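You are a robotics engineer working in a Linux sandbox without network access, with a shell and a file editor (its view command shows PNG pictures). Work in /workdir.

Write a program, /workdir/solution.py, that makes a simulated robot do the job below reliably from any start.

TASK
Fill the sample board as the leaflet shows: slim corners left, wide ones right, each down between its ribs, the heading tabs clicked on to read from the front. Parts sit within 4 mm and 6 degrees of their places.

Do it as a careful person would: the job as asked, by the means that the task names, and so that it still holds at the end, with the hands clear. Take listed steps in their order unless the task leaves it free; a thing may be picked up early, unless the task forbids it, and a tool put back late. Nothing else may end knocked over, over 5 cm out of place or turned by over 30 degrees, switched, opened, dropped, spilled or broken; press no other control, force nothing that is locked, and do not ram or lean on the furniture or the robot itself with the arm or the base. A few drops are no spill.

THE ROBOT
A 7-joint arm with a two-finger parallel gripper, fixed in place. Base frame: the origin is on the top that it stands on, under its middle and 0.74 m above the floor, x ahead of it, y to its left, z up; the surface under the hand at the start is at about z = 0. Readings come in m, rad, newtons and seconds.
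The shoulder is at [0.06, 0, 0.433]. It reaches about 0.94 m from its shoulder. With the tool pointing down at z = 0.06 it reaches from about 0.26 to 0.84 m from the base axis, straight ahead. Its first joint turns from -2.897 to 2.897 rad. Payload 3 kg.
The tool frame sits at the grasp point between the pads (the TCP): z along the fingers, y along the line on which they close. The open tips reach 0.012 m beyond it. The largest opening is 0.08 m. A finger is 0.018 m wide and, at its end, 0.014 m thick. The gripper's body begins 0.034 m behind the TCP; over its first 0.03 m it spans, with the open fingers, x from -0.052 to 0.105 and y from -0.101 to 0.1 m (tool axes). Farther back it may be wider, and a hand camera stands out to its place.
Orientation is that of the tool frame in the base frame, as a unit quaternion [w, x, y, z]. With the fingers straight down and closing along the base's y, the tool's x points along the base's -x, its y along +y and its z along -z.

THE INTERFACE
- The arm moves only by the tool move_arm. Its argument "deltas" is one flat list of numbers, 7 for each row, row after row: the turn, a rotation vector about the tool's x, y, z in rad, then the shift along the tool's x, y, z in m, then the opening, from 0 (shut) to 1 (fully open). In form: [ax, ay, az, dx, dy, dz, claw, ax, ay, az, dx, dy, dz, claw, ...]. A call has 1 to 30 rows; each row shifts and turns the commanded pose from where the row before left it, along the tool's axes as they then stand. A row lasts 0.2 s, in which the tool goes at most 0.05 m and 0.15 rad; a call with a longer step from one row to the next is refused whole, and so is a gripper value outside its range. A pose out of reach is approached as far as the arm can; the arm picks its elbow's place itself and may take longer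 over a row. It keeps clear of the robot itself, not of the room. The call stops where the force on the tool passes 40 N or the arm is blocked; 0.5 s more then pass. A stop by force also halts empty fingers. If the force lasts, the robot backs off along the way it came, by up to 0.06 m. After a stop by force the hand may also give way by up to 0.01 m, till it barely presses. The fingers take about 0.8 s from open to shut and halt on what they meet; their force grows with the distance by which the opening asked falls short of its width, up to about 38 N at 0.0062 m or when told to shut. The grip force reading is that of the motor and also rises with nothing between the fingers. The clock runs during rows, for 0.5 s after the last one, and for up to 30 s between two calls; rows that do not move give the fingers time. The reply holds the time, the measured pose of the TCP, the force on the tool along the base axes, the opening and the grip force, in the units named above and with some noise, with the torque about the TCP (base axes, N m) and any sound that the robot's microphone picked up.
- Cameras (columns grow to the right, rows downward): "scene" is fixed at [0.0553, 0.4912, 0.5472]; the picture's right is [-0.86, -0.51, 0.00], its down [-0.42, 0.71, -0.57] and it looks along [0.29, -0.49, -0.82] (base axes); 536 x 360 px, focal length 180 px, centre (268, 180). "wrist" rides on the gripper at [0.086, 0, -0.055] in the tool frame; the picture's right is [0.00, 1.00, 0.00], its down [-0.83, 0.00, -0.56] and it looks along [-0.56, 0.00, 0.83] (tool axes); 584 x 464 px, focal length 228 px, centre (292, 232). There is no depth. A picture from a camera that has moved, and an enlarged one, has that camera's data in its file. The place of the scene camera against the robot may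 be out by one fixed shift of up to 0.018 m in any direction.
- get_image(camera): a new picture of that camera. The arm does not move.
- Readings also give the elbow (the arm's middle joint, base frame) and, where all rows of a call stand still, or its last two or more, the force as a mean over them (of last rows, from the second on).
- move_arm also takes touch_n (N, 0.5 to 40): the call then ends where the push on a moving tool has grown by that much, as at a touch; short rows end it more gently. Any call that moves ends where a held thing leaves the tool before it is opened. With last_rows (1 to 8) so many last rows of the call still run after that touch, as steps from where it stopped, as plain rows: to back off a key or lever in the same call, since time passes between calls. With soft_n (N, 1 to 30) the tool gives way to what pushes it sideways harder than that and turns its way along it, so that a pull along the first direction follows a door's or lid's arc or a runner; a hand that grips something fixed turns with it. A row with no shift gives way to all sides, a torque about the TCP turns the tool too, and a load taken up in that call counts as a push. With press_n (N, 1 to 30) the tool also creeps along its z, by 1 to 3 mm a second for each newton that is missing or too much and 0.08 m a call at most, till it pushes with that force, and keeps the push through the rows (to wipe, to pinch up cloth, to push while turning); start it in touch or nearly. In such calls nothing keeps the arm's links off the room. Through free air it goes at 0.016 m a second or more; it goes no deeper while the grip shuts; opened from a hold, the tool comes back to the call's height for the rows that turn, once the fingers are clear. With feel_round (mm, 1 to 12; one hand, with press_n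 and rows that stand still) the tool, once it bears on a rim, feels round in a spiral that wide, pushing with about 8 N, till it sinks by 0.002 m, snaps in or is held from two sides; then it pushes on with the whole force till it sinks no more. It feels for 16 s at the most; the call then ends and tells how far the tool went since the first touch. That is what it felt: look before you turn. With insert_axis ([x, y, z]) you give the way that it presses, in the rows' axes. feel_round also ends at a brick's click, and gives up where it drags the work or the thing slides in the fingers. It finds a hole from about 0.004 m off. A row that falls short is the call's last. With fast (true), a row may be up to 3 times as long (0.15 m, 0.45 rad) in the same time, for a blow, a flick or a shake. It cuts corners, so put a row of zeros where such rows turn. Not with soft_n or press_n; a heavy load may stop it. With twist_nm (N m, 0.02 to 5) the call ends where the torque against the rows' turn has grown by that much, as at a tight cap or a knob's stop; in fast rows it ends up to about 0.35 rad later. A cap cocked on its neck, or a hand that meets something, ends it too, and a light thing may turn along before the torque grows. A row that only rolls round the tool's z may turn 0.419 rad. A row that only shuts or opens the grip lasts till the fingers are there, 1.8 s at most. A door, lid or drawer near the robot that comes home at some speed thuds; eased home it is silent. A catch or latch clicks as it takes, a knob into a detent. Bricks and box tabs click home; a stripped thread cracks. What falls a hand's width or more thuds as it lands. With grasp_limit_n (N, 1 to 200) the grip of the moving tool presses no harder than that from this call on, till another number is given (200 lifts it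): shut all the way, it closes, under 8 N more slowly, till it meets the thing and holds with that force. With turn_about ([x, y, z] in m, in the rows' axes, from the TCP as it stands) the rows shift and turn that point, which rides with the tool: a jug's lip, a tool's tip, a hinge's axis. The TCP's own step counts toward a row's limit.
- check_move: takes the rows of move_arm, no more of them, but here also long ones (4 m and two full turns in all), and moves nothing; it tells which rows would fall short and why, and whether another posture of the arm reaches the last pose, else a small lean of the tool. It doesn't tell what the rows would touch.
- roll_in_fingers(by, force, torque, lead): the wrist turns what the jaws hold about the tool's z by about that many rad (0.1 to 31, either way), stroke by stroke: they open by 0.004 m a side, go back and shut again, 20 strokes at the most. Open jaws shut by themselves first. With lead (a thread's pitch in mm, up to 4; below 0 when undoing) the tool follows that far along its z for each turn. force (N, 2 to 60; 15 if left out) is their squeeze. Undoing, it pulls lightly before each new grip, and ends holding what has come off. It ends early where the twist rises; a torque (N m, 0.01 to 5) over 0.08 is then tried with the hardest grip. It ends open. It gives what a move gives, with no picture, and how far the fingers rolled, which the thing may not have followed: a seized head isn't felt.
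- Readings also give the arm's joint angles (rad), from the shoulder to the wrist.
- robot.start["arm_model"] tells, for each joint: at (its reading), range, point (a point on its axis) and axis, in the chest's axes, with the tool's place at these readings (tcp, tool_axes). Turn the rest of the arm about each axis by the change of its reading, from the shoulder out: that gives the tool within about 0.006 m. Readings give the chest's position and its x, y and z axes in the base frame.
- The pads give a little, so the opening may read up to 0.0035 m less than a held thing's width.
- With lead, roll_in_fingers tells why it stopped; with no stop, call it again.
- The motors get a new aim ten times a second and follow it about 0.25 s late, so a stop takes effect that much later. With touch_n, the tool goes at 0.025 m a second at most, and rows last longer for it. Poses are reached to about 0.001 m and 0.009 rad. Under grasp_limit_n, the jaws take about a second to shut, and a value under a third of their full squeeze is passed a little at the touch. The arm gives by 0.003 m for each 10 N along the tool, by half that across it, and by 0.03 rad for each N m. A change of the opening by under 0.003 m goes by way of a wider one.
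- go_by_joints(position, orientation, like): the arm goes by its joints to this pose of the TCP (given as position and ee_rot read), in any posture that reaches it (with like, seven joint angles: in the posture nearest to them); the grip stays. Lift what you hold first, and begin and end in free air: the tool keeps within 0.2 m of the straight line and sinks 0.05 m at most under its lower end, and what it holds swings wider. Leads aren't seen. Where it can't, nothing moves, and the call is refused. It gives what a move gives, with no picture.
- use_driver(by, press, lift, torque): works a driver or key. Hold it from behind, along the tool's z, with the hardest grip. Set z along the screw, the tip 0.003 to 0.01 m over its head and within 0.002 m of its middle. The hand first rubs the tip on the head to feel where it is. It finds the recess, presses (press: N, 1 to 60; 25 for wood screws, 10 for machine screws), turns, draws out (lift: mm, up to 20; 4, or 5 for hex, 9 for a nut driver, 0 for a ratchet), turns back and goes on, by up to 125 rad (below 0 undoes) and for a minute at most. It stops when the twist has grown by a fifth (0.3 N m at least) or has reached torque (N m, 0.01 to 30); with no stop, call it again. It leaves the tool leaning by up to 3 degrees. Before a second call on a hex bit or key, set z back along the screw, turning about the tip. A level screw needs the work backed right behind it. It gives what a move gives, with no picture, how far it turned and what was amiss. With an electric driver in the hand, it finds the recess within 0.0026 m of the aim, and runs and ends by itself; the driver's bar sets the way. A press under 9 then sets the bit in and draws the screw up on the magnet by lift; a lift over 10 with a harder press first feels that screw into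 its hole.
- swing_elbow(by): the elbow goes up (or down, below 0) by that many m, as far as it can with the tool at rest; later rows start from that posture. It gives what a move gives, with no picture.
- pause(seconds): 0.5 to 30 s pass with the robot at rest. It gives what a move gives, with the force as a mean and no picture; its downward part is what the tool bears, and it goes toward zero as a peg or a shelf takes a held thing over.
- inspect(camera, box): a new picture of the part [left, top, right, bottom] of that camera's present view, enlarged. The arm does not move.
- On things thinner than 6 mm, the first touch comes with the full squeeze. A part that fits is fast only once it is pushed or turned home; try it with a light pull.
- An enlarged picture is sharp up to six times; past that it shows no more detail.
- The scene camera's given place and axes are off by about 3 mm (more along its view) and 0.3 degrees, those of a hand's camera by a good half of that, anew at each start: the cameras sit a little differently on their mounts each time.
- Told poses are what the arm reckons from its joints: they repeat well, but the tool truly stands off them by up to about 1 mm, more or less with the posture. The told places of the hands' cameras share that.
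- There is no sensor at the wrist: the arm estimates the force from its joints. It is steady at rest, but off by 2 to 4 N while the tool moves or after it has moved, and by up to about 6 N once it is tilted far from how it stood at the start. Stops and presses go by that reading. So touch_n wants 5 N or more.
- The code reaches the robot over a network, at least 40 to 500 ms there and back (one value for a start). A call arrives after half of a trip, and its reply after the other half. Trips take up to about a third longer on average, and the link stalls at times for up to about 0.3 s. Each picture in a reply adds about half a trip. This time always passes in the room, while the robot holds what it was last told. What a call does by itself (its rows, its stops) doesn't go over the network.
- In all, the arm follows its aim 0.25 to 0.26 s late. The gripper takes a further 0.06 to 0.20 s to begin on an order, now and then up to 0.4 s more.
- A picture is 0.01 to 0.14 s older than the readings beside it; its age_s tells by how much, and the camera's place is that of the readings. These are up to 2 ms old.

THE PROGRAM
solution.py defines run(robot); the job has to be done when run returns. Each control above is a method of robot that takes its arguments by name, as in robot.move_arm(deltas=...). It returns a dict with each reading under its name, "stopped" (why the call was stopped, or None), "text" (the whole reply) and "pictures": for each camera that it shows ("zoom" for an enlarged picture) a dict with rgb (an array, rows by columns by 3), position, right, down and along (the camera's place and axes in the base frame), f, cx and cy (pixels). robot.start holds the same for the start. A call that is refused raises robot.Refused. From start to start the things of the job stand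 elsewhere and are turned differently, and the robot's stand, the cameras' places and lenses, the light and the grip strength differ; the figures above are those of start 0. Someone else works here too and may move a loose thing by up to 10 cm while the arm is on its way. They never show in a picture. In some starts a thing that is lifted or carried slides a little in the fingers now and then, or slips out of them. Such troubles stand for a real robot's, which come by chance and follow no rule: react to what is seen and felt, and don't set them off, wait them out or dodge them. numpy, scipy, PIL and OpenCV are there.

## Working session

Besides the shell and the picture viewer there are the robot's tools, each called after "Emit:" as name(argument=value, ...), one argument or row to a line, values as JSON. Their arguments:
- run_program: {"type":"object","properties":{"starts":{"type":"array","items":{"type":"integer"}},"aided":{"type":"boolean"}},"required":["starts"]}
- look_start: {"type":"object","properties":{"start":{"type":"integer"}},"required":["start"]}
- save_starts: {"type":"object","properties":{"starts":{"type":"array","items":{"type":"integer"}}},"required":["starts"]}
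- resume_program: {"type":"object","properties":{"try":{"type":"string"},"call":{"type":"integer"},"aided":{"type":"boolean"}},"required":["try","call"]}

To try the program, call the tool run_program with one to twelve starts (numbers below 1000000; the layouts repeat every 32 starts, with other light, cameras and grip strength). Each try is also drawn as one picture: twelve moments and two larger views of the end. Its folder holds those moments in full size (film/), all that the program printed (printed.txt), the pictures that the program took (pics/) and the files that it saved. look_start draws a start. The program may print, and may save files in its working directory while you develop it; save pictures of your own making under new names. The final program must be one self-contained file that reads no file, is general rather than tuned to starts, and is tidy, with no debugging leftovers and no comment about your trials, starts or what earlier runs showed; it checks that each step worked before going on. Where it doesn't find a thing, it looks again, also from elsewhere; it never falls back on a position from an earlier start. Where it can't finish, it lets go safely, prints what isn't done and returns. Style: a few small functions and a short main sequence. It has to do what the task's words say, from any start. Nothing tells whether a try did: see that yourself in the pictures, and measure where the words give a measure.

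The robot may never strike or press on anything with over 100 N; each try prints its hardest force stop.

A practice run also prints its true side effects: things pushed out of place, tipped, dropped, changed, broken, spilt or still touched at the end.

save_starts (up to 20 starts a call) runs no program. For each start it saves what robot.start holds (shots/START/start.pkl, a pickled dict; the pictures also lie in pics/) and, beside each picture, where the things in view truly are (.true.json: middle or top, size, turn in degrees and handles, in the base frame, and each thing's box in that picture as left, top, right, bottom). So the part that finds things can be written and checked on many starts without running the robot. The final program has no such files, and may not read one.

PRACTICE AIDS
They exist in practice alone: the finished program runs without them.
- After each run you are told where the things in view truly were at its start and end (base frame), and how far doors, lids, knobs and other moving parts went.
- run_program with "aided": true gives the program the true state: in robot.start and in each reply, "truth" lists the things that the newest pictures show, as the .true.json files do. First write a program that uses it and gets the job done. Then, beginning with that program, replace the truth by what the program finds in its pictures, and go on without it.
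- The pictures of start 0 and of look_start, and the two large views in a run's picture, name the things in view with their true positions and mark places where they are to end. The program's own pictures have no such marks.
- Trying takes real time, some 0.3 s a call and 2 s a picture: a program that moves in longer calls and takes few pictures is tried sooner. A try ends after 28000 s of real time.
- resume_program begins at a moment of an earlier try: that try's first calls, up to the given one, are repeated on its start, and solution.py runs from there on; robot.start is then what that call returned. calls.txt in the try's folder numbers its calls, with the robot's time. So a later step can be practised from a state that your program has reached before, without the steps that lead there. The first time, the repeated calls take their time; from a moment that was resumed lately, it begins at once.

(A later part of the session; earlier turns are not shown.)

```bash
cd /workdir && ls && cat build.sh && cat p1_model.py && cat p2_see.py
```

```text
ba.npy
ba.py
build.sh
dbg.py
geo.py
lab.py
lib.py
m.py
mont.py
off.py
old
ov.py
p1_model.py
p2_see.py
p3_plan.py
p4_act.py
pics
runs
shots
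solution.py
st.py
start0
t.py
t2.py
t3.py
truth.py
v
x_elbow.py
x_offsets.py
x_survey.py
#!/bin/bash
cd /workdir
if [ "$1" = final ]; then cat p[0-9]_*.py > solution.py; else cat p[0-9]_*.py dbg.py $1 > solution.py; fi
python -c "import ast;ast.parse(open('solution.py').read())" && wc -l solution.py
"""Fills the corner sample board. The hand camera finds the board, the room and the pieces;
each piece is then picked, checked in the hand, put in its place and checked again."""
from dataclasses import dataclass
from functools import cache
from itertools import islice, product

import cv2
import numpy as np
from scipy.optimize import least_squares, linear_sum_assignment
from scipy.spatial.transform import Rotation

# Lengths are in m. A pose is (x, y, z, yaw, pitch, roll). The board's frame has x to the back and y to the left.
FELT_HALF, FELT_Z, RIM, RIB = np.array([0.1525, 0.162]), 0.014, 0.006, 0.005
COLUMNS = (("slim", 0.012, 0.108, "green"), ("medium", 0.017, 0.0, "blue"), ("wide", 0.022, -0.108, "orange"))
ROWS = (("red", -0.0894), ("brown", -0.0387), ("gold", 0.012), ("white", 0.0627), ("black", 0.1134))
LEG, TAB_LENGTH, TAB_WIDTH, TAB_HEIGHT, PEG_ROW = 0.066, 0.068, 0.020, 0.013, 0.1402
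LETTERING = {"SLIM": (0.041, 0.013), "MEDIUM": (0.051, 0.010), "WIDE": (0.047, 0.0135)}
LEAFLET_HEIGHT, LEAFLET_DEPTH = 0.265, 0.193

# Where the hand looks from, in the board's frame.
BOARD_VIEWS = ((0.05, 0, 0.28, 0, 0.45, 0), (0.03, 0, 0.24, -1.0, 0.4, 0), (0.02, -0.08, 0.11, -0.8, 0.25, 0),
               (0.02, 0.08, 0.11, 0.8, 0.25, 0), (0, 0, 0.24, 1.5, 0.4, 0))
TABLE_VIEWS = ((-0.02, 0.28, 0.26, 0, 0.5, 0), (0.17, 0.28, 0.28, 0, 0.25, 0),
               (0.17, -0.28, 0.28, 0, 0.25, 0), (0, -0.28, 0.26, 0, 0.5, 0))

SHOULDER = np.array([0.06, 0.0, 0.433])
UPPER_ARM, FOREARM, BENDS = 0.3266, 0.3928, (0.2554, 0.467)  # the bends: how far joints 2 and 4 are set off these lines
FLIP = np.diag([-1.0, 1.0, -1.0, 1.0])  # from the hand's frame (z up the fingers, camera at -x) to the tool's
PLATE = ((-0.15, 0.146), (-0.13, 0.217), (0.07, 0.10))
HAND = (((-0.022, 0.022), (-0.104, 0.104), (0.034, 0.105)),   # body
        ((-0.112, 0.055), (-0.018, 0.018), (0.045, 0.085)),   # camera and bracket
        ((-0.045, 0.045), (-0.045, 0.045), (0.105, 0.290)),   # flange
        ((-0.070, 0.0), (-0.070, 0.0), (0.110, 0.155)))       # handle

# Each colour is a line from sheen to shade: log red/green, log blue/green, log brightness against the ground.
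SHADES = {"table": ((0.15, -0.29, 0.3), (0.15, -0.29, -0.9)),
          "felt": ((-0.12, 0.01, 0.3), (-0.14, 0.0, -0.8)),
          "black": ((-0.03, 0.02, -0.2), (-0.03, 0.01, -1.8)),
          "white": ((0.0, -0.02, 0.9), (0.0, -0.02, 0.1)),
          "gold": ((0.03, -0.5, 0.5), (0.25, -1.2, -0.5)),
          "brown": ((0.14, -0.06, -0.1), (0.38, -0.3, -1.0)),
          "red": ((0.43, 0.0, 0.1), (1.2, -0.1, -0.8)),
          "green": ((-0.3, -0.15, 0.0), (-0.9, -0.4, -0.8)),
          "blue": ((-0.25, 0.3, 0.0), (-0.7, 0.7, -0.8)),
          "orange": ((0.38, -0.33, 0.2), (0.7, -1.0, -0.7))}


@dataclass(eq=False)
class Piece:
    """A corner (origin at its outer apex, legs along x and y) or a tab (origin in its middle, x along its text)."""
    name: str
    colour: str
    width: float
    outline: np.ndarray  # a row for each side, anticlockwise: start x, start y, height, whether it is painted
    slot: np.ndarray     # its place in the board's frame
    text: str = ""
    goal: np.ndarray = None
    pose: np.ndarray = None


def list_pieces():
    """The pieces in the leaflet's order; a column is filled from the front, which leaves room for the fingers."""
    corners, tabs = [], []
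    a, b = TAB_LENGTH / 2, TAB_WIDTH / 2
    for size, w, y, tab_colour in COLUMNS:
        vee = np.array([(0, 0, 0.0166, 1), (LEG, 0, 0.015, 0), (LEG, w, 0.015, 1),
                        (w, w, 0.015, 1), (w, LEG, 0.015, 0), (0, LEG, 0.0166, 1)])
        corners += [Piece(f"{size} {colour} corner", colour, w, vee, at(x, y, FELT_Z, 0.75 * np.pi)) for colour, x in ROWS]
        block = np.array([(u, v, TAB_HEIGHT, 1) for u, v in ((-a, -b), (a, -b), (a, b), (-a, b))])
        tabs.append(Piece(f"{size} tab", tab_colour, TAB_WIDTH, block, at(PEG_ROW, y, FELT_Z, -np.pi / 2), size.upper()))
    return corners + tabs


# ---------------------------------------------------------------- geometry

def at(x=0.0, y=0.0, z=0.0, yaw=0.0, pitch=0.0, roll=0.0):
    return np.array([x, y, z, yaw, pitch, roll], float)


def frame(pose):
    """The 4 x 4 matrix of a pose, or of each of many."""
    pose = np.asarray(pose, float)
    matrix = np.zeros(pose.shape[:-1] + (4, 4))
    matrix[..., :3, :3] = Rotation.from_euler("ZYX", pose[..., 3:]).as_matrix()
    matrix[..., :3, 3], matrix[..., 3, 3] = pose[..., :3], 1
    return matrix


def carry(matrix, points):
    return points @ np.swapaxes(matrix[..., :3, :3], -1, -2) + matrix[..., None, :3, 3]


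def local(pose, points):
    return carry(np.linalg.inv(frame(pose)), points)


def pose_of(matrix):
    return np.r_[matrix[:3, 3], Rotation.from_matrix(matrix[:3, :3]).as_euler("ZYX")]


def compose(outer, inner):
    """A pose that is given in the frame of another, in the base frame."""
    return pose_of(frame(outer) @ frame(inner))


def wrap(angle):
    return (angle + np.pi) % (2 * np.pi) - np.pi


def bearing(point):
    return np.arctan2(point[1] - SHOULDER[1], point[0] - SHOULDER[0])


def up(pose, height):
    return pose + at(z=height)


def top_of(piece, pose):
    return carry(frame(pose), piece.outline[:, :3])


def apart(piece, pose, other):
    """How far a piece moves, at the most, from one pose to another."""
    return np.linalg.norm(top_of(piece, pose) - top_of(piece, other), axis=1).max()


def lattice(box, step):
    """Points that fill a box, which is given by its range along each axis."""
    axes = [np.linspace(low, high, int(np.ceil((high - low) / step)) + 1) for low, high in box]
    return np.stack(np.meshgrid(*axes, indexing="ij"), -1).reshape(-1, len(box))


def fingers(opening):
    """Boxes round the tips and the shanks of both fingers."""
    gap = opening / 2
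    return [box for s in (1, -1) for box in (
        ((-0.009, 0.009), sorted((s * gap, s * (gap + 0.014))), (-0.012, 0.007)),
        ((-0.011, 0.011), sorted((s * (gap + 0.003), s * (gap + 0.028))), (0.012, 0.04)))]


# ---------------------------------------------------------------- seeing

def tints(rgb):
    log = np.log(cv2.GaussianBlur(np.float32(rgb), (0, 0), 0.7) + 6)
    return np.dstack([log[..., 0] - log[..., 1], log[..., 2] - log[..., 1], log.mean(-1)])


def nearest_shade(tint, brightness_weight):
    """For each pixel, the number of the colour that it is most like."""
    weight = np.float32([1, 1, brightness_weight])
    gaps = []
    for start, end in np.float32(list(SHADES.values())) * weight:
        offset, line = tint * weight - start, end - start
        share = np.clip(offset @ line / (line @ line + 1e-9), 0, 1)
        gaps.append(np.square(offset - share[..., None] * line).sum(-1))
    return np.argmin(gaps, 0)


class View:
    """A picture of the hand camera, sorted into colours, with what the hand hides left out."""

    def __init__(self, picture, hand, opening, grey, mount):
        self.told = np.eye(4)
        self.told[:3] = np.transpose([picture[key] for key in ("right", "down", "along", "position")])
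        self.focal, self.centre = picture["f"], np.array([picture["cx"], picture["cy"]]) - 0.5
        self.remount(mount)
        self.tint = tints(picture["rgb"]) - grey
        self.clear = np.ones(self.tint.shape[:2], np.float32)
        for box in fingers(opening) + [((-0.022, 0.022), (-0.104, 0.104), (0.036, 0.06))]:
            self.hide(carry(hand, lattice(box, 1)))
        ground = self.clear * (nearest_shade(self.tint, 0) < 2)
        light, weight = (cv2.GaussianBlur(image, (0, 0), 20) for image in (ground * self.tint[..., 2], ground))
        self.tint[..., 2] -= light / (weight + 1e-6)
        self.label = nearest_shade(self.tint, 0.2)

    def remount(self, mount):
        """Corrects the camera's told place by a shift and a turn in its own axes."""
        error = np.eye(4)
        error[:3, :3], error[:3, 3] = Rotation.from_rotvec(mount[3:]).as_matrix(), mount[:3]
        self.camera = self.told @ error
        self.eye = self.camera[:3, 3]

    def pixels(self, points):
        seen = (points - self.eye) @ self.camera[:3, :3]
        return self.centre + self.focal * seen[..., :2] / np.maximum(seen[..., 2:], 0.01)

    def on_plane(self, pixels, z):
        rays = np.c_[(pixels - self.centre) / self.focal, np.ones(len(pixels))] @ self.camera[:3, :3].T
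        return self.eye + rays * (z - self.eye[2]) / rays[:, 2:]

    def hide(self, points):
        hull = cv2.convexHull(np.int32(self.pixels(points).round()))
        cv2.fillConvexPoly(self.clear, hull, 0)
        cv2.polylines(self.clear, [hull], True, 0, 5)

    def paint(self, colour):
        mask = np.float32(self.label == list(SHADES).index(colour))
        if colour == "black":  # the ground's tint bleeds a pixel deep into so dark a paint
            mask = cv2.dilate(mask, cv2.getStructuringElement(cv2.MORPH_CROSS, (3, 3)))
        if colour in [column[3] for column in COLUMNS]:
            lettering = int(0.008 * self.focal / self.eye[2]) * 2 + 1
            mask = cv2.morphologyEx(mask, cv2.MORPH_CLOSE, cv2.getStructuringElement(cv2.MORPH_ELLIPSE, (lettering,) * 2))
        return cv2.GaussianBlur(mask, (0, 0), 0.8)

    def read(self, image, points):
        """The values of an image at points (rows by columns by 3) of the room; 0 outside the picture."""
        return cv2.remap(image, np.float32(self.pixels(points)), None, cv2.INTER_LINEAR)


def floor_grid(pose, half, step):
    """A square of level points round a pose, in rows along its x and columns along its y."""
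    points = carry(frame(pose), lattice(((-half, half), (-half, half), (0, 0)), step))
    side = round(len(points) ** 0.5)
    return points.reshape(side, side, 3)


def largest_patch(mask, trim):
    """The largest connected part of a mask that is at least trim cells across."""
    mask = cv2.morphologyEx(np.uint8(mask), cv2.MORPH_OPEN, np.ones((trim, trim), np.uint8))
    count, labels, stats, _ = cv2.connectedComponentsWithStats(mask)
    return labels == (1 + stats[1:, cv2.CC_STAT_AREA].argmax() if count > 1 else -1)


def spot_board(view):
    """The rough pose of the board, or None unless all its felt is in view."""
    grid = floor_grid(at(*view.eye[:2], FELT_Z), 0.6, 0.003)
    felt = grid[largest_patch(view.read(view.paint("felt") * view.clear, grid) > 0.5, 5)]
    if len(felt) < 4:
        return None
    centre, size, degrees = cv2.minAreaRect(np.float32(felt[:, :2]))
    if np.abs(np.sort(size) - 2 * FELT_HALF).max() > 0.02:
        return None
    yaw = np.radians(degrees) + (size[0] > size[1]) * np.pi / 2
    return at(*centre, yaw=wrap(yaw + np.pi * (np.cos(yaw - bearing(centre)) < 0)))


def felt_border(view):
    """The places in the picture, finer than a pixel, where felt or grey turns into wood."""
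    warmth = view.tint[..., 0] - view.tint[..., 1] - 0.17
    clear = cv2.erode(view.clear, np.ones((21, 21)))
    found = []
    for du, dv in ((1, 0), (0, 1)):
        here, there = warmth[:-1, :-1], np.roll(warmth, (-dv, -du), (0, 1))[:-1, :-1]
        v, u = np.nonzero((here * there < 0) & (clear[:-1, :-1] > 0))
        share = here[v, u] / (here[v, u] - there[v, u])
        found.append(np.c_[u + share * du, v + share * dv])
    return np.concatenate(found)


def calibrate(views, board):
    """Fits the camera's mount and the board's pose to the felt's border. Also gives the misfit, in pixels."""
    def misfit(x, view, pixels):
        view.remount(x[:6])
        points = view.on_plane(pixels, FELT_Z)
        outside = (np.abs(local(at(x[6], x[7], yaw=x[8]), points)[:, :2]) - FELT_HALF).max(1)
        return outside * view.focal / np.linalg.norm(points - view.eye, axis=1) - 100 * x[9]

    def misfits(x, edges):
        return np.concatenate([misfit(x, view, pixels) for view, pixels in edges] + [x[:6] / 0.01])

    x = np.r_[np.zeros(6), board[[0, 1, 3]], 0]
    borders = [(view, felt_border(view)) for view in views]
    for reach in (12, 4, 1.5):
        edges = [(view, pixels[np.abs(misfit(x, view, pixels)) < reach]) for view, pixels in borders]
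        x = least_squares(misfits, x, args=(edges,), loss="cauchy", f_scale=reach / 5, x_scale=0.001).x
    return x[:6], at(x[6], x[7], yaw=x[8]), np.median(np.abs(misfits(x, edges)))


class Room:
    """The table between its walls and the leaflet on it, as a map of heights."""
    CELL, HALF = 0.001, 0.9

    def __init__(self, views, board):
        self.board = board
        grid = floor_grid(board, 0.8, 0.004)
        wood = np.max([view.read(view.paint("table") * view.clear, grid) for view in views], 0) > 0.6
        wood |= (np.abs(local(board, grid)[..., :2]) < FELT_HALF + 2 * RIM).all(-1)
        wood = largest_patch(wood, 3)
        table = grid[wood]
        self.axes = min((at(yaw=board[3] + turn) for turn in np.arange(-0.3, 0.3, 0.005)),
                        key=lambda axes: np.ptp(local(axes, table)[:, 1]))
        x, y, _ = local(self.axes, table).T
        self.back, self.right, self.left = x.max(), y.min(), y.max()
        x, y, _ = np.moveaxis(local(self.axes, grid), -1, 0)
        behind = (local(board, grid)[..., 0] > 0) & (x < self.back) & (y > self.right) & (y < self.left)
        leaflet = largest_patch(behind & ~wood, 9)
        self.foot, self.sides = x[leaflet].min(), (y[leaflet].min(), y[leaflet].max())
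        self.wedge = carry(frame(self.axes), np.array([(self.foot + u, v, z) for v in self.sides for u, z in (
            (0, 0), (LEAFLET_DEPTH, 0), (LEAFLET_DEPTH, LEAFLET_HEIGHT))]))
        self.bare = self.draw_heights()

    def draw_heights(self):
        grid = floor_grid(at(), self.HALF, self.CELL)
        x, y, _ = np.moveaxis(local(self.axes, grid), -1, 0)
        gap = 0.007
        heights = np.clip((x + gap - self.foot) / LEAFLET_DEPTH * LEAFLET_HEIGHT, 0, LEAFLET_HEIGHT + gap)
        heights *= (y > self.sides[0] - gap) & (y < self.sides[1] + gap)
        heights[(x > self.back - gap) | (y < self.right + gap) | (y > self.left - gap)] = 2
        heights[(np.abs(local(self.board, grid)[..., :2]) < FELT_HALF + RIM + 0.002).all(-1)] = FELT_Z
        return np.float32(heights)

    def blank(self, view):
        """Leaves the walls, the leaflet and the robot's plate out of a view."""
        pixels = np.argwhere(np.ones_like(view.clear))[:, ::-1]
        view.clear *= (self.under(view.on_plane(pixels, 0)) < 0.02).reshape(view.clear.shape)
        view.hide(self.wedge)
        view.hide(lattice(PLATE, 1))

    def cells(self, points):
        last = len(self.bare) - 1
        return np.int32(np.clip((points[..., :2] + self.HALF) / self.CELL + 0.5, 0, last))

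    def under(self, points, heights=None):
        cells = self.cells(points)
        return (self.bare if heights is None else heights)[cells[..., 0], cells[..., 1]]


def likeness(piece, matrices, sights, reach):
    """For each placing of a piece, from 0 to 1: how well its paint fills its outline and ends there."""
    start, end = piece.outline[:, :2], np.roll(piece.outline[:, :2], -1, 0)
    lengths = np.linalg.norm(end - start, axis=1)
    counts = np.int32(np.ceil(lengths / 0.009))
    side, share = np.repeat(np.arange(len(counts)), counts), np.concatenate([(np.arange(n) + 0.5) / n for n in counts])
    along, (height, painted) = (end - start)[side], piece.outline[side, 2:].T
    tops = carry(matrices, np.c_[start[side] + share[:, None] * along, height])
    normals = np.c_[along[:, 1], -along[:, 0], 0 * side] / lengths[side, None] @ np.swapaxes(matrices[:, :3, :3], 1, 2)
    total, weight, best_seen = 0, 1e-9, 0
    for view, paint in sights:
        slant = (view.eye - tops) / (view.eye - tops)[..., 2:]
        facing = (slant * normals).sum(-1)
        flank = (facing > 0) * painted
        edges = tops - (flank * height)[..., None] * matrices[:, None, :3, 2]
        seen = view.read(view.clear, edges - reach * normals) * view.read(view.clear, edges + reach * normals)
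        # A flank that is seen at a grazing angle mirrors the ground, so its foot is a poor witness.
        trust = seen * np.where(flank * (facing < 0.5), 0.3, 1) / (1 + 16 * np.square(slant[..., :2]).sum(-1) ** 2)
        contrast = sum(view.read(paint, edges - k * reach * normals) - view.read(paint, edges + k * reach * normals)
                       for k in (0.5, 1)) / 2
        filled = (seen * view.read(paint, tops - 0.006 * normals)).sum(1) / (seen.sum(1) + 1e-9)
        total, weight = total + (trust * contrast).sum(1) * filled, weight + trust.sum(1)
        best_seen = np.maximum(best_seen, seen.mean(1))
    return total / weight * np.minimum(best_seen / 0.6, 1)


def fit(piece, sights, start, steps, place=frame):
    """Climbs from a start to the pose whose placing best explains the pictures; gives it with its likeness."""
    moves = np.array([move for move in product(*[(0, -step, step) if step else (0,) for step in steps])
                      if np.count_nonzero(move) <= 3])
    for scale in (4, 4, 2, 2, 2, 1, 1, 1, 0.5, 0.5, 0.25, 0.25):
        trials = start + scale * moves
        start = trials[likeness(piece, place(trials), sights, max(0.0015 * scale, 0.002)).argmax()]
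    return start, likeness(piece, place(start[None]), sights, 0.003)[0]


def fit_resting(piece, sights, start):
    """Fits a piece as lying flat on the table or the board, unless it is clearly propped up on something."""
    flat, flat_score = fit(piece, sights, start, at(0.001, 0.001, 0.001 * (start[2] > 0), 0.02))
    free, free_score = fit(piece, sights, flat, at(0.001, 0.001, 0.001, 0.02, 0.025, 0.025))
    raised = (top_of(piece, free) - top_of(piece, flat))[:, 2].max() > 0.006
    return (free, free_score) if raised and free_score > flat_score + 0.04 else (flat, flat_score)


def read_tab(tab, pose, views):
    """Turns a tab's pose the way its lettering runs; also tells how well that could be read."""
    word = cv2.putText(np.zeros((120, 800), np.uint8), tab.text, (20, 100), cv2.FONT_HERSHEY_SIMPLEX, 3, 255, 12)
    x, y, w, h = cv2.boundingRect(word)
    size = [round(length / 0.0005) for length in LETTERING[tab.text]]
    word = cv2.GaussianBlur(cv2.resize(np.float32(word[y:y + h, x:x + w]), size, interpolation=cv2.INTER_AREA), (0, 0), 1.2)
    face = floor_grid(compose(pose, at(z=TAB_HEIGHT, yaw=-np.pi / 2)), 0.03, 0.0005)[41:-41]
    match = np.zeros(2)
    for view in views:
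        patch = view.read(view.tint, face)[..., 2]
        match += view.read(view.clear, face).mean() * np.array(
            [cv2.matchTemplate(np.float32(turned), word, cv2.TM_CCOEFF_NORMED).max() for turned in (patch, patch[::-1, ::-1])])
    return compose(pose, at(yaw=np.pi * match.argmax())), match.max()


def likely_poses(piece, sights, room):
    """Rough poses, best first and each in another spot, at which a piece of this colour may lie."""
    grid = floor_grid(room.board, 0.7, 0.005)
    grid[..., 2] = room.under(grid)
    painted = np.sum([view.read(paint * view.clear, grid + (0, 0, 0.015)) for view, paint in sights], 0)
    seen = np.sum([view.read(view.clear, grid) for view, _ in sights], 0)
    seeds = grid[(painted > 0.4 * seen + 0.1) & (grid[..., 2] < 0.02)]
    poses = np.array([at(*seed, yaw) for seed in seeds for yaw in np.arange(0, 2 * np.pi, 0.2)]).reshape(-1, 6)
    if len(poses):
        poses[:, :3] = carry(frame(poses), np.array([(-0.008, -0.008, 0)]) * (not piece.text))[:, 0]
        scores = np.concatenate([likeness(piece, frame(some), sights, 0.007) for some in np.array_split(poses, len(poses) // 5000 + 1)])
        while scores.max() > 0.15:
            best = poses[scores.argmax()]
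            scores[np.linalg.norm(poses[:, :2] - best[:2], axis=1) < 0.03] = 0
            yield best


def search(pieces, views, room):
    """Finds the pieces of one colour anywhere on the table; the pose of one that isn't seen becomes None."""
    sights = [(view, view.paint(pieces[0].colour)) for view in views]
    found = []
    for rough in islice(likely_poses(pieces[len(pieces) // 2], sights, room), len(pieces) + 2):
        near = [sight for sight in sights if sight[0].read(sight[0].clear, top_of(pieces[0], rough)[None]).any()]
        found.append([fit_resting(piece, near, rough) for piece in pieces])
    for piece in pieces:
        piece.pose = None
    table = np.array([[score for _, score in fits] for fits in found]).reshape(-1, len(pieces))
    for spot, number in zip(*linear_sum_assignment(-table)):
        piece, (pose, score) = pieces[number], found[spot][number]
        if score > 0.35:
            piece.pose = read_tab(piece, pose, views)[0] if piece.text else pose


def refit(piece, view, start, spread, steps, place=frame):
    """Fits a piece in one close view, beginning anywhere within spread of start; None if it isn't there."""
    sights = [(view, view.paint(piece.colour))]
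    scale = np.where(steps, steps, 1)
    trials = start + scale * lattice([(-r, r) for r in spread / scale], 5)
    best = trials[likeness(piece, place(trials), sights, 0.006).argmax()]
    pose, score = fit(piece, sights, best, steps, place)
    return pose if score > 0.45 else None
```

```bash
cd /workdir && cat p3_plan.py
```

```text
# ---------------------------------------------------------------- planning

@dataclass(eq=False)
class Grasp:
    pose: np.ndarray  # of the hand in the piece's frame, before the fingers shut
    held: np.ndarray  # the same, once they have drawn the piece into line
    width: float
    opening: float
    lengthwise: bool  # only such a grasp leaves room to put the piece in its place


@cache
def list_grasps(piece):
    """The ways to hold a piece, best first: by its length, across it, and for tight spots askew or off centre."""
    w, quarter = piece.width, np.pi / 2
    if piece.text:
        lengthwise = [(0, 0, yaw) for yaw in (quarter, -quarter)]
        across = [(x, 0, yaw) for x in (0, 0.022, -0.022) for yaw in (0, np.pi)]
    else:
        lengthwise = [spot for v, turn in ((w / 2, 0), (w / 2, np.pi), (0.004, 0))
                      for spot in ((LEG / 2, v, turn - quarter), (v, LEG / 2, turn + np.pi))]
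        across = [spot for u, turn in product((w + 0.014, w + 0.024, 0.057), (np.pi, 0))
                  for spot in ((u, w / 2, turn), (w / 2, u, turn + quarter))]
    kinds = [(lengthwise, TAB_LENGTH if piece.text else LEG, 0, 0)]
    kinds += [(across, w, skew, shift) for shift in (0, 0.016, -0.016) for skew in (0, 0.25, -0.25, 0.5, -0.5, 0.7, -0.7)]
    grasps = []
    for spots, width, skew, shift in kinds:
        opening = min(width / np.cos(skew) + 0.018 * abs(np.tan(skew)) + 2 * abs(shift) + 0.013, 0.08)
        tips = RIB + 0.001 if spots is lengthwise and not piece.text else 0.003
        for pitch, (x, y, yaw) in product((0, 0.3, 0.55, -0.25, 0.8), spots):
            ahead, height = 0.006 * np.sin(pitch), tips + tip_drop(pitch)
            grasps.append(Grasp(compose(at(x, y, 0, yaw + skew), at(ahead, shift, height, 0, pitch)),
                                compose(at(x, y, 0, yaw), at(ahead, 0, height, 0, pitch)), width, opening, spots is lengthwise))
    return grasps


def tip_drop(pitch):
    """How far the lowest edge of a fingertip lies under the grasp point."""
    return 0.012 * np.cos(pitch) + 0.009 * abs(np.sin(pitch))


def hover(pose, piece_pose):
    """A hand's pose, raised till the piece clears the others."""
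    return up(pose, max(0.042 - piece_pose[2], 0.025))


def wrist(poses):
    """The middle and the axis of the arm's wrist joint."""
    lean = frame(poses)[..., :3, 2]
    top = poses[..., :3] + 0.207 * lean
    axis = np.cross(lean, (top - SHOULDER) * (1, 1, 0))
    axis /= np.linalg.norm(axis, axis=-1, keepdims=True)
    return top + 0.088 * np.cross(lean, axis), axis


def cramped(poses):
    """Whether the elbow would have to fold up to its stop."""
    return np.linalg.norm(wrist(poses)[0] - SHOULDER, axis=-1).min() < 0.21


def radius(pose):
    return np.hypot(*(pose[:2] - SHOULDER[:2]))


def outward(pose, distance):
    return pose + distance * at(np.cos(bearing(pose)), np.sin(bearing(pose)))


def twist(pose):
    """The hand's turn against the arm, 0 in the middle of the last joint's range."""
    return wrap(pose[3] - bearing(pose) - np.pi / 4)


def upright(pose):
    """Joint angles that come near a pose with the elbow on top."""
    lean = pose[4] * np.cos(pose[3] - bearing(pose))
    out = radius(pose) + 0.207 * np.sin(lean) - 0.088 * np.cos(lean)
    rise = pose[2] - SHOULDER[2] + 0.207 * np.cos(lean) + 0.088 * np.sin(lean)
    span = np.hypot(out, rise)
    shoulder = np.arctan2(out, rise) - np.arccos((UPPER_ARM ** 2 + span ** 2 - FOREARM ** 2) / (2 * UPPER_ARM * span)) - BENDS[0]
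    elbow = np.pi - np.arccos((UPPER_ARM ** 2 + FOREARM ** 2 - span ** 2) / (2 * UPPER_ARM * FOREARM)) + BENDS[1]
    return np.array([bearing(pose), shoulder, 0, elbow, 0, np.pi - shoulder - elbow + lean, -twist(pose) - np.pi / 4])


def route(room, start, end):
    """A way that leads out into the open, swings round the robot's base there, and leads in again."""
    def in_the_open(pose):
        pose = outward(pose, max(0.35 - radius(pose), 0))
        if room:
            x, y, _ = local(room.axes, pose[None, :3])[0]
            pose[:2] = compose(room.axes, at(min(x, room.foot - 0.1), np.clip(y, room.right + 0.16, room.left - 0.16)))[:2]
        return up(pose, max(0.08 - pose[2], 0))

    first, last = in_the_open(start), in_the_open(end)
    ends = np.array([(bearing(p), p[2], np.clip(twist(q) + bearing(q) - bearing(p), -2.7, 2.7), *p[4:])
                     for p, q in ((first, start), (last, end))])
    count = int(max(*np.abs(ends[1] - ends[0]) / (0.45, 0.3, 1.1, 0.5, 0.5), abs(radius(last) - radius(first)) / 0.12)) + 2
    return [in_the_open(at(SHOULDER[0] + radius(chord) * np.cos(a), radius(chord) * np.sin(a), z, a + turn + np.pi / 4, *lean))
            for chord, (a, z, turn, *lean) in zip(np.linspace(first, last, count), np.linspace(*ends, count))] + [end]


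def refine(poses, step, turn):
    """The same way in steps of at most this length and turn."""
    way = [poses[0]]
    for pose in poses[1:]:
        change = pose - way[-1]
        change[3] = wrap(change[3])
        count = int(max(np.linalg.norm(change[:3]) / step, np.linalg.norm(change[3:]) / turn)) + 1
        way += list(way[-1] + np.outer(np.arange(1, count + 1) / count, change))
    return np.array(way)


def rim_points(piece):
    """Points along the lower and the upper edge of a piece."""
    ring = np.linspace(piece.outline[:, :2], np.roll(piece.outline[:, :2], -1, 0), 9).reshape(-1, 2)
    return np.r_[np.c_[ring, np.full(len(ring), 0.002)], np.c_[ring, np.full(len(ring), 0.017)]]


def height_map(room, pieces):
    heights = room.bare.copy()
    for piece in sorted((piece for piece in pieces if piece.pose is not None), key=lambda piece: piece.pose[2]):
        corners = top_of(piece, piece.pose)
        cells, top = room.cells(corners)[:, ::-1].copy(), corners[:, 2].max() + 0.002
        cv2.fillPoly(heights, [cells], top)
        cv2.polylines(heights, [cells], True, top, 4)
    return heights


@cache
def hand_points(opening):
    return np.concatenate([lattice(box, 0.02) for box in HAND] + [lattice(box, 0.006) for box in fingers(opening)])


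def is_free(room, heights, points, gap=0.0):
    low, high = np.transpose(PLATE)
    in_plate = ((points > low - gap) & (points < high + gap)).all(-1)
    return not (in_plate | (points[..., 2] < room.under(points, heights))).any()


def is_clear(room, heights, poses, opening, load=np.zeros((0, 3))):
    """Whether the hand, the wrist and a load (points in the hand's frame) can go along these poses."""
    if not is_free(room, heights, carry(frame(poses[-1]), hand_points(opening))):
        return False
    way = refine(poses, 0.02, 0.2)
    middle, axis = wrist(way)
    across, along = lattice(((-0.06, 0.13), (-0.04, 0.04)), 0.08).T[..., None]
    joint = middle[:, None] + axis[:, None] * across + np.cross(axis, (0, 0, 1))[:, None] * along - (0, 0, 0.05)
    return (not cramped(way) and max(abs(twist(pose)) for pose in way) < 2.8 and is_free(room, heights, joint)
            and is_free(room, heights, carry(frame(way), load), 0.005)
            and is_free(room, heights, carry(frame(way), hand_points(opening))))


def behind(piece, back):
    return compose(piece.goal, at(-back * 0.5 ** 0.5, -back * 0.5 ** 0.5, RIB))


def is_slidable(piece):
    """Whether the rib behind its slot is broad enough to lay it on."""
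    return not piece.text and piece.colour != ROWS[-1][0]


def lies_behind(piece):
    x, y, _ = local(piece.goal, piece.pose[None, :3])[0]
    return is_slidable(piece) and -0.066 < x + y < 0 and abs(x - y) < 0.01 and abs(wrap(piece.pose[3] - piece.goal[3])) < 0.15


def is_level(pose):
    return np.abs(pose[4:]).max() < 0.05 and pose[2] < FELT_Z + RIB + 0.003


def is_home(piece):
    return piece.pose is not None and apart(piece, piece.pose, piece.goal) < 0.004


def free_spots(room, heights, piece):
    """Poses on the bare table with room all round the piece, in easy reach, the nearest first."""
    spots = lattice(((0.1, 0.6), (-0.6, 0.6), (0, 0), (piece.goal[3],) * 2, (0, 0), (0, 0)), 0.025)
    spots = spots[np.abs(np.hypot(*(spots[:, :2] - SHOULDER[:2]).T) - 0.4) < 0.12]
    room_needed = (rim_points(piece)[:, None] + lattice(((-0.012, 0.012), (-0.012, 0.012), (0, 0)), 0.012)).reshape(-1, 3)
    for spot in spots[np.argsort(np.linalg.norm(spots[:, :2] - piece.pose[:2], axis=1))]:
        if np.linalg.norm(spot[:2] - piece.pose[:2]) > 0.04 and is_free(room, heights, carry(frame(spot), room_needed)):
            yield spot
```

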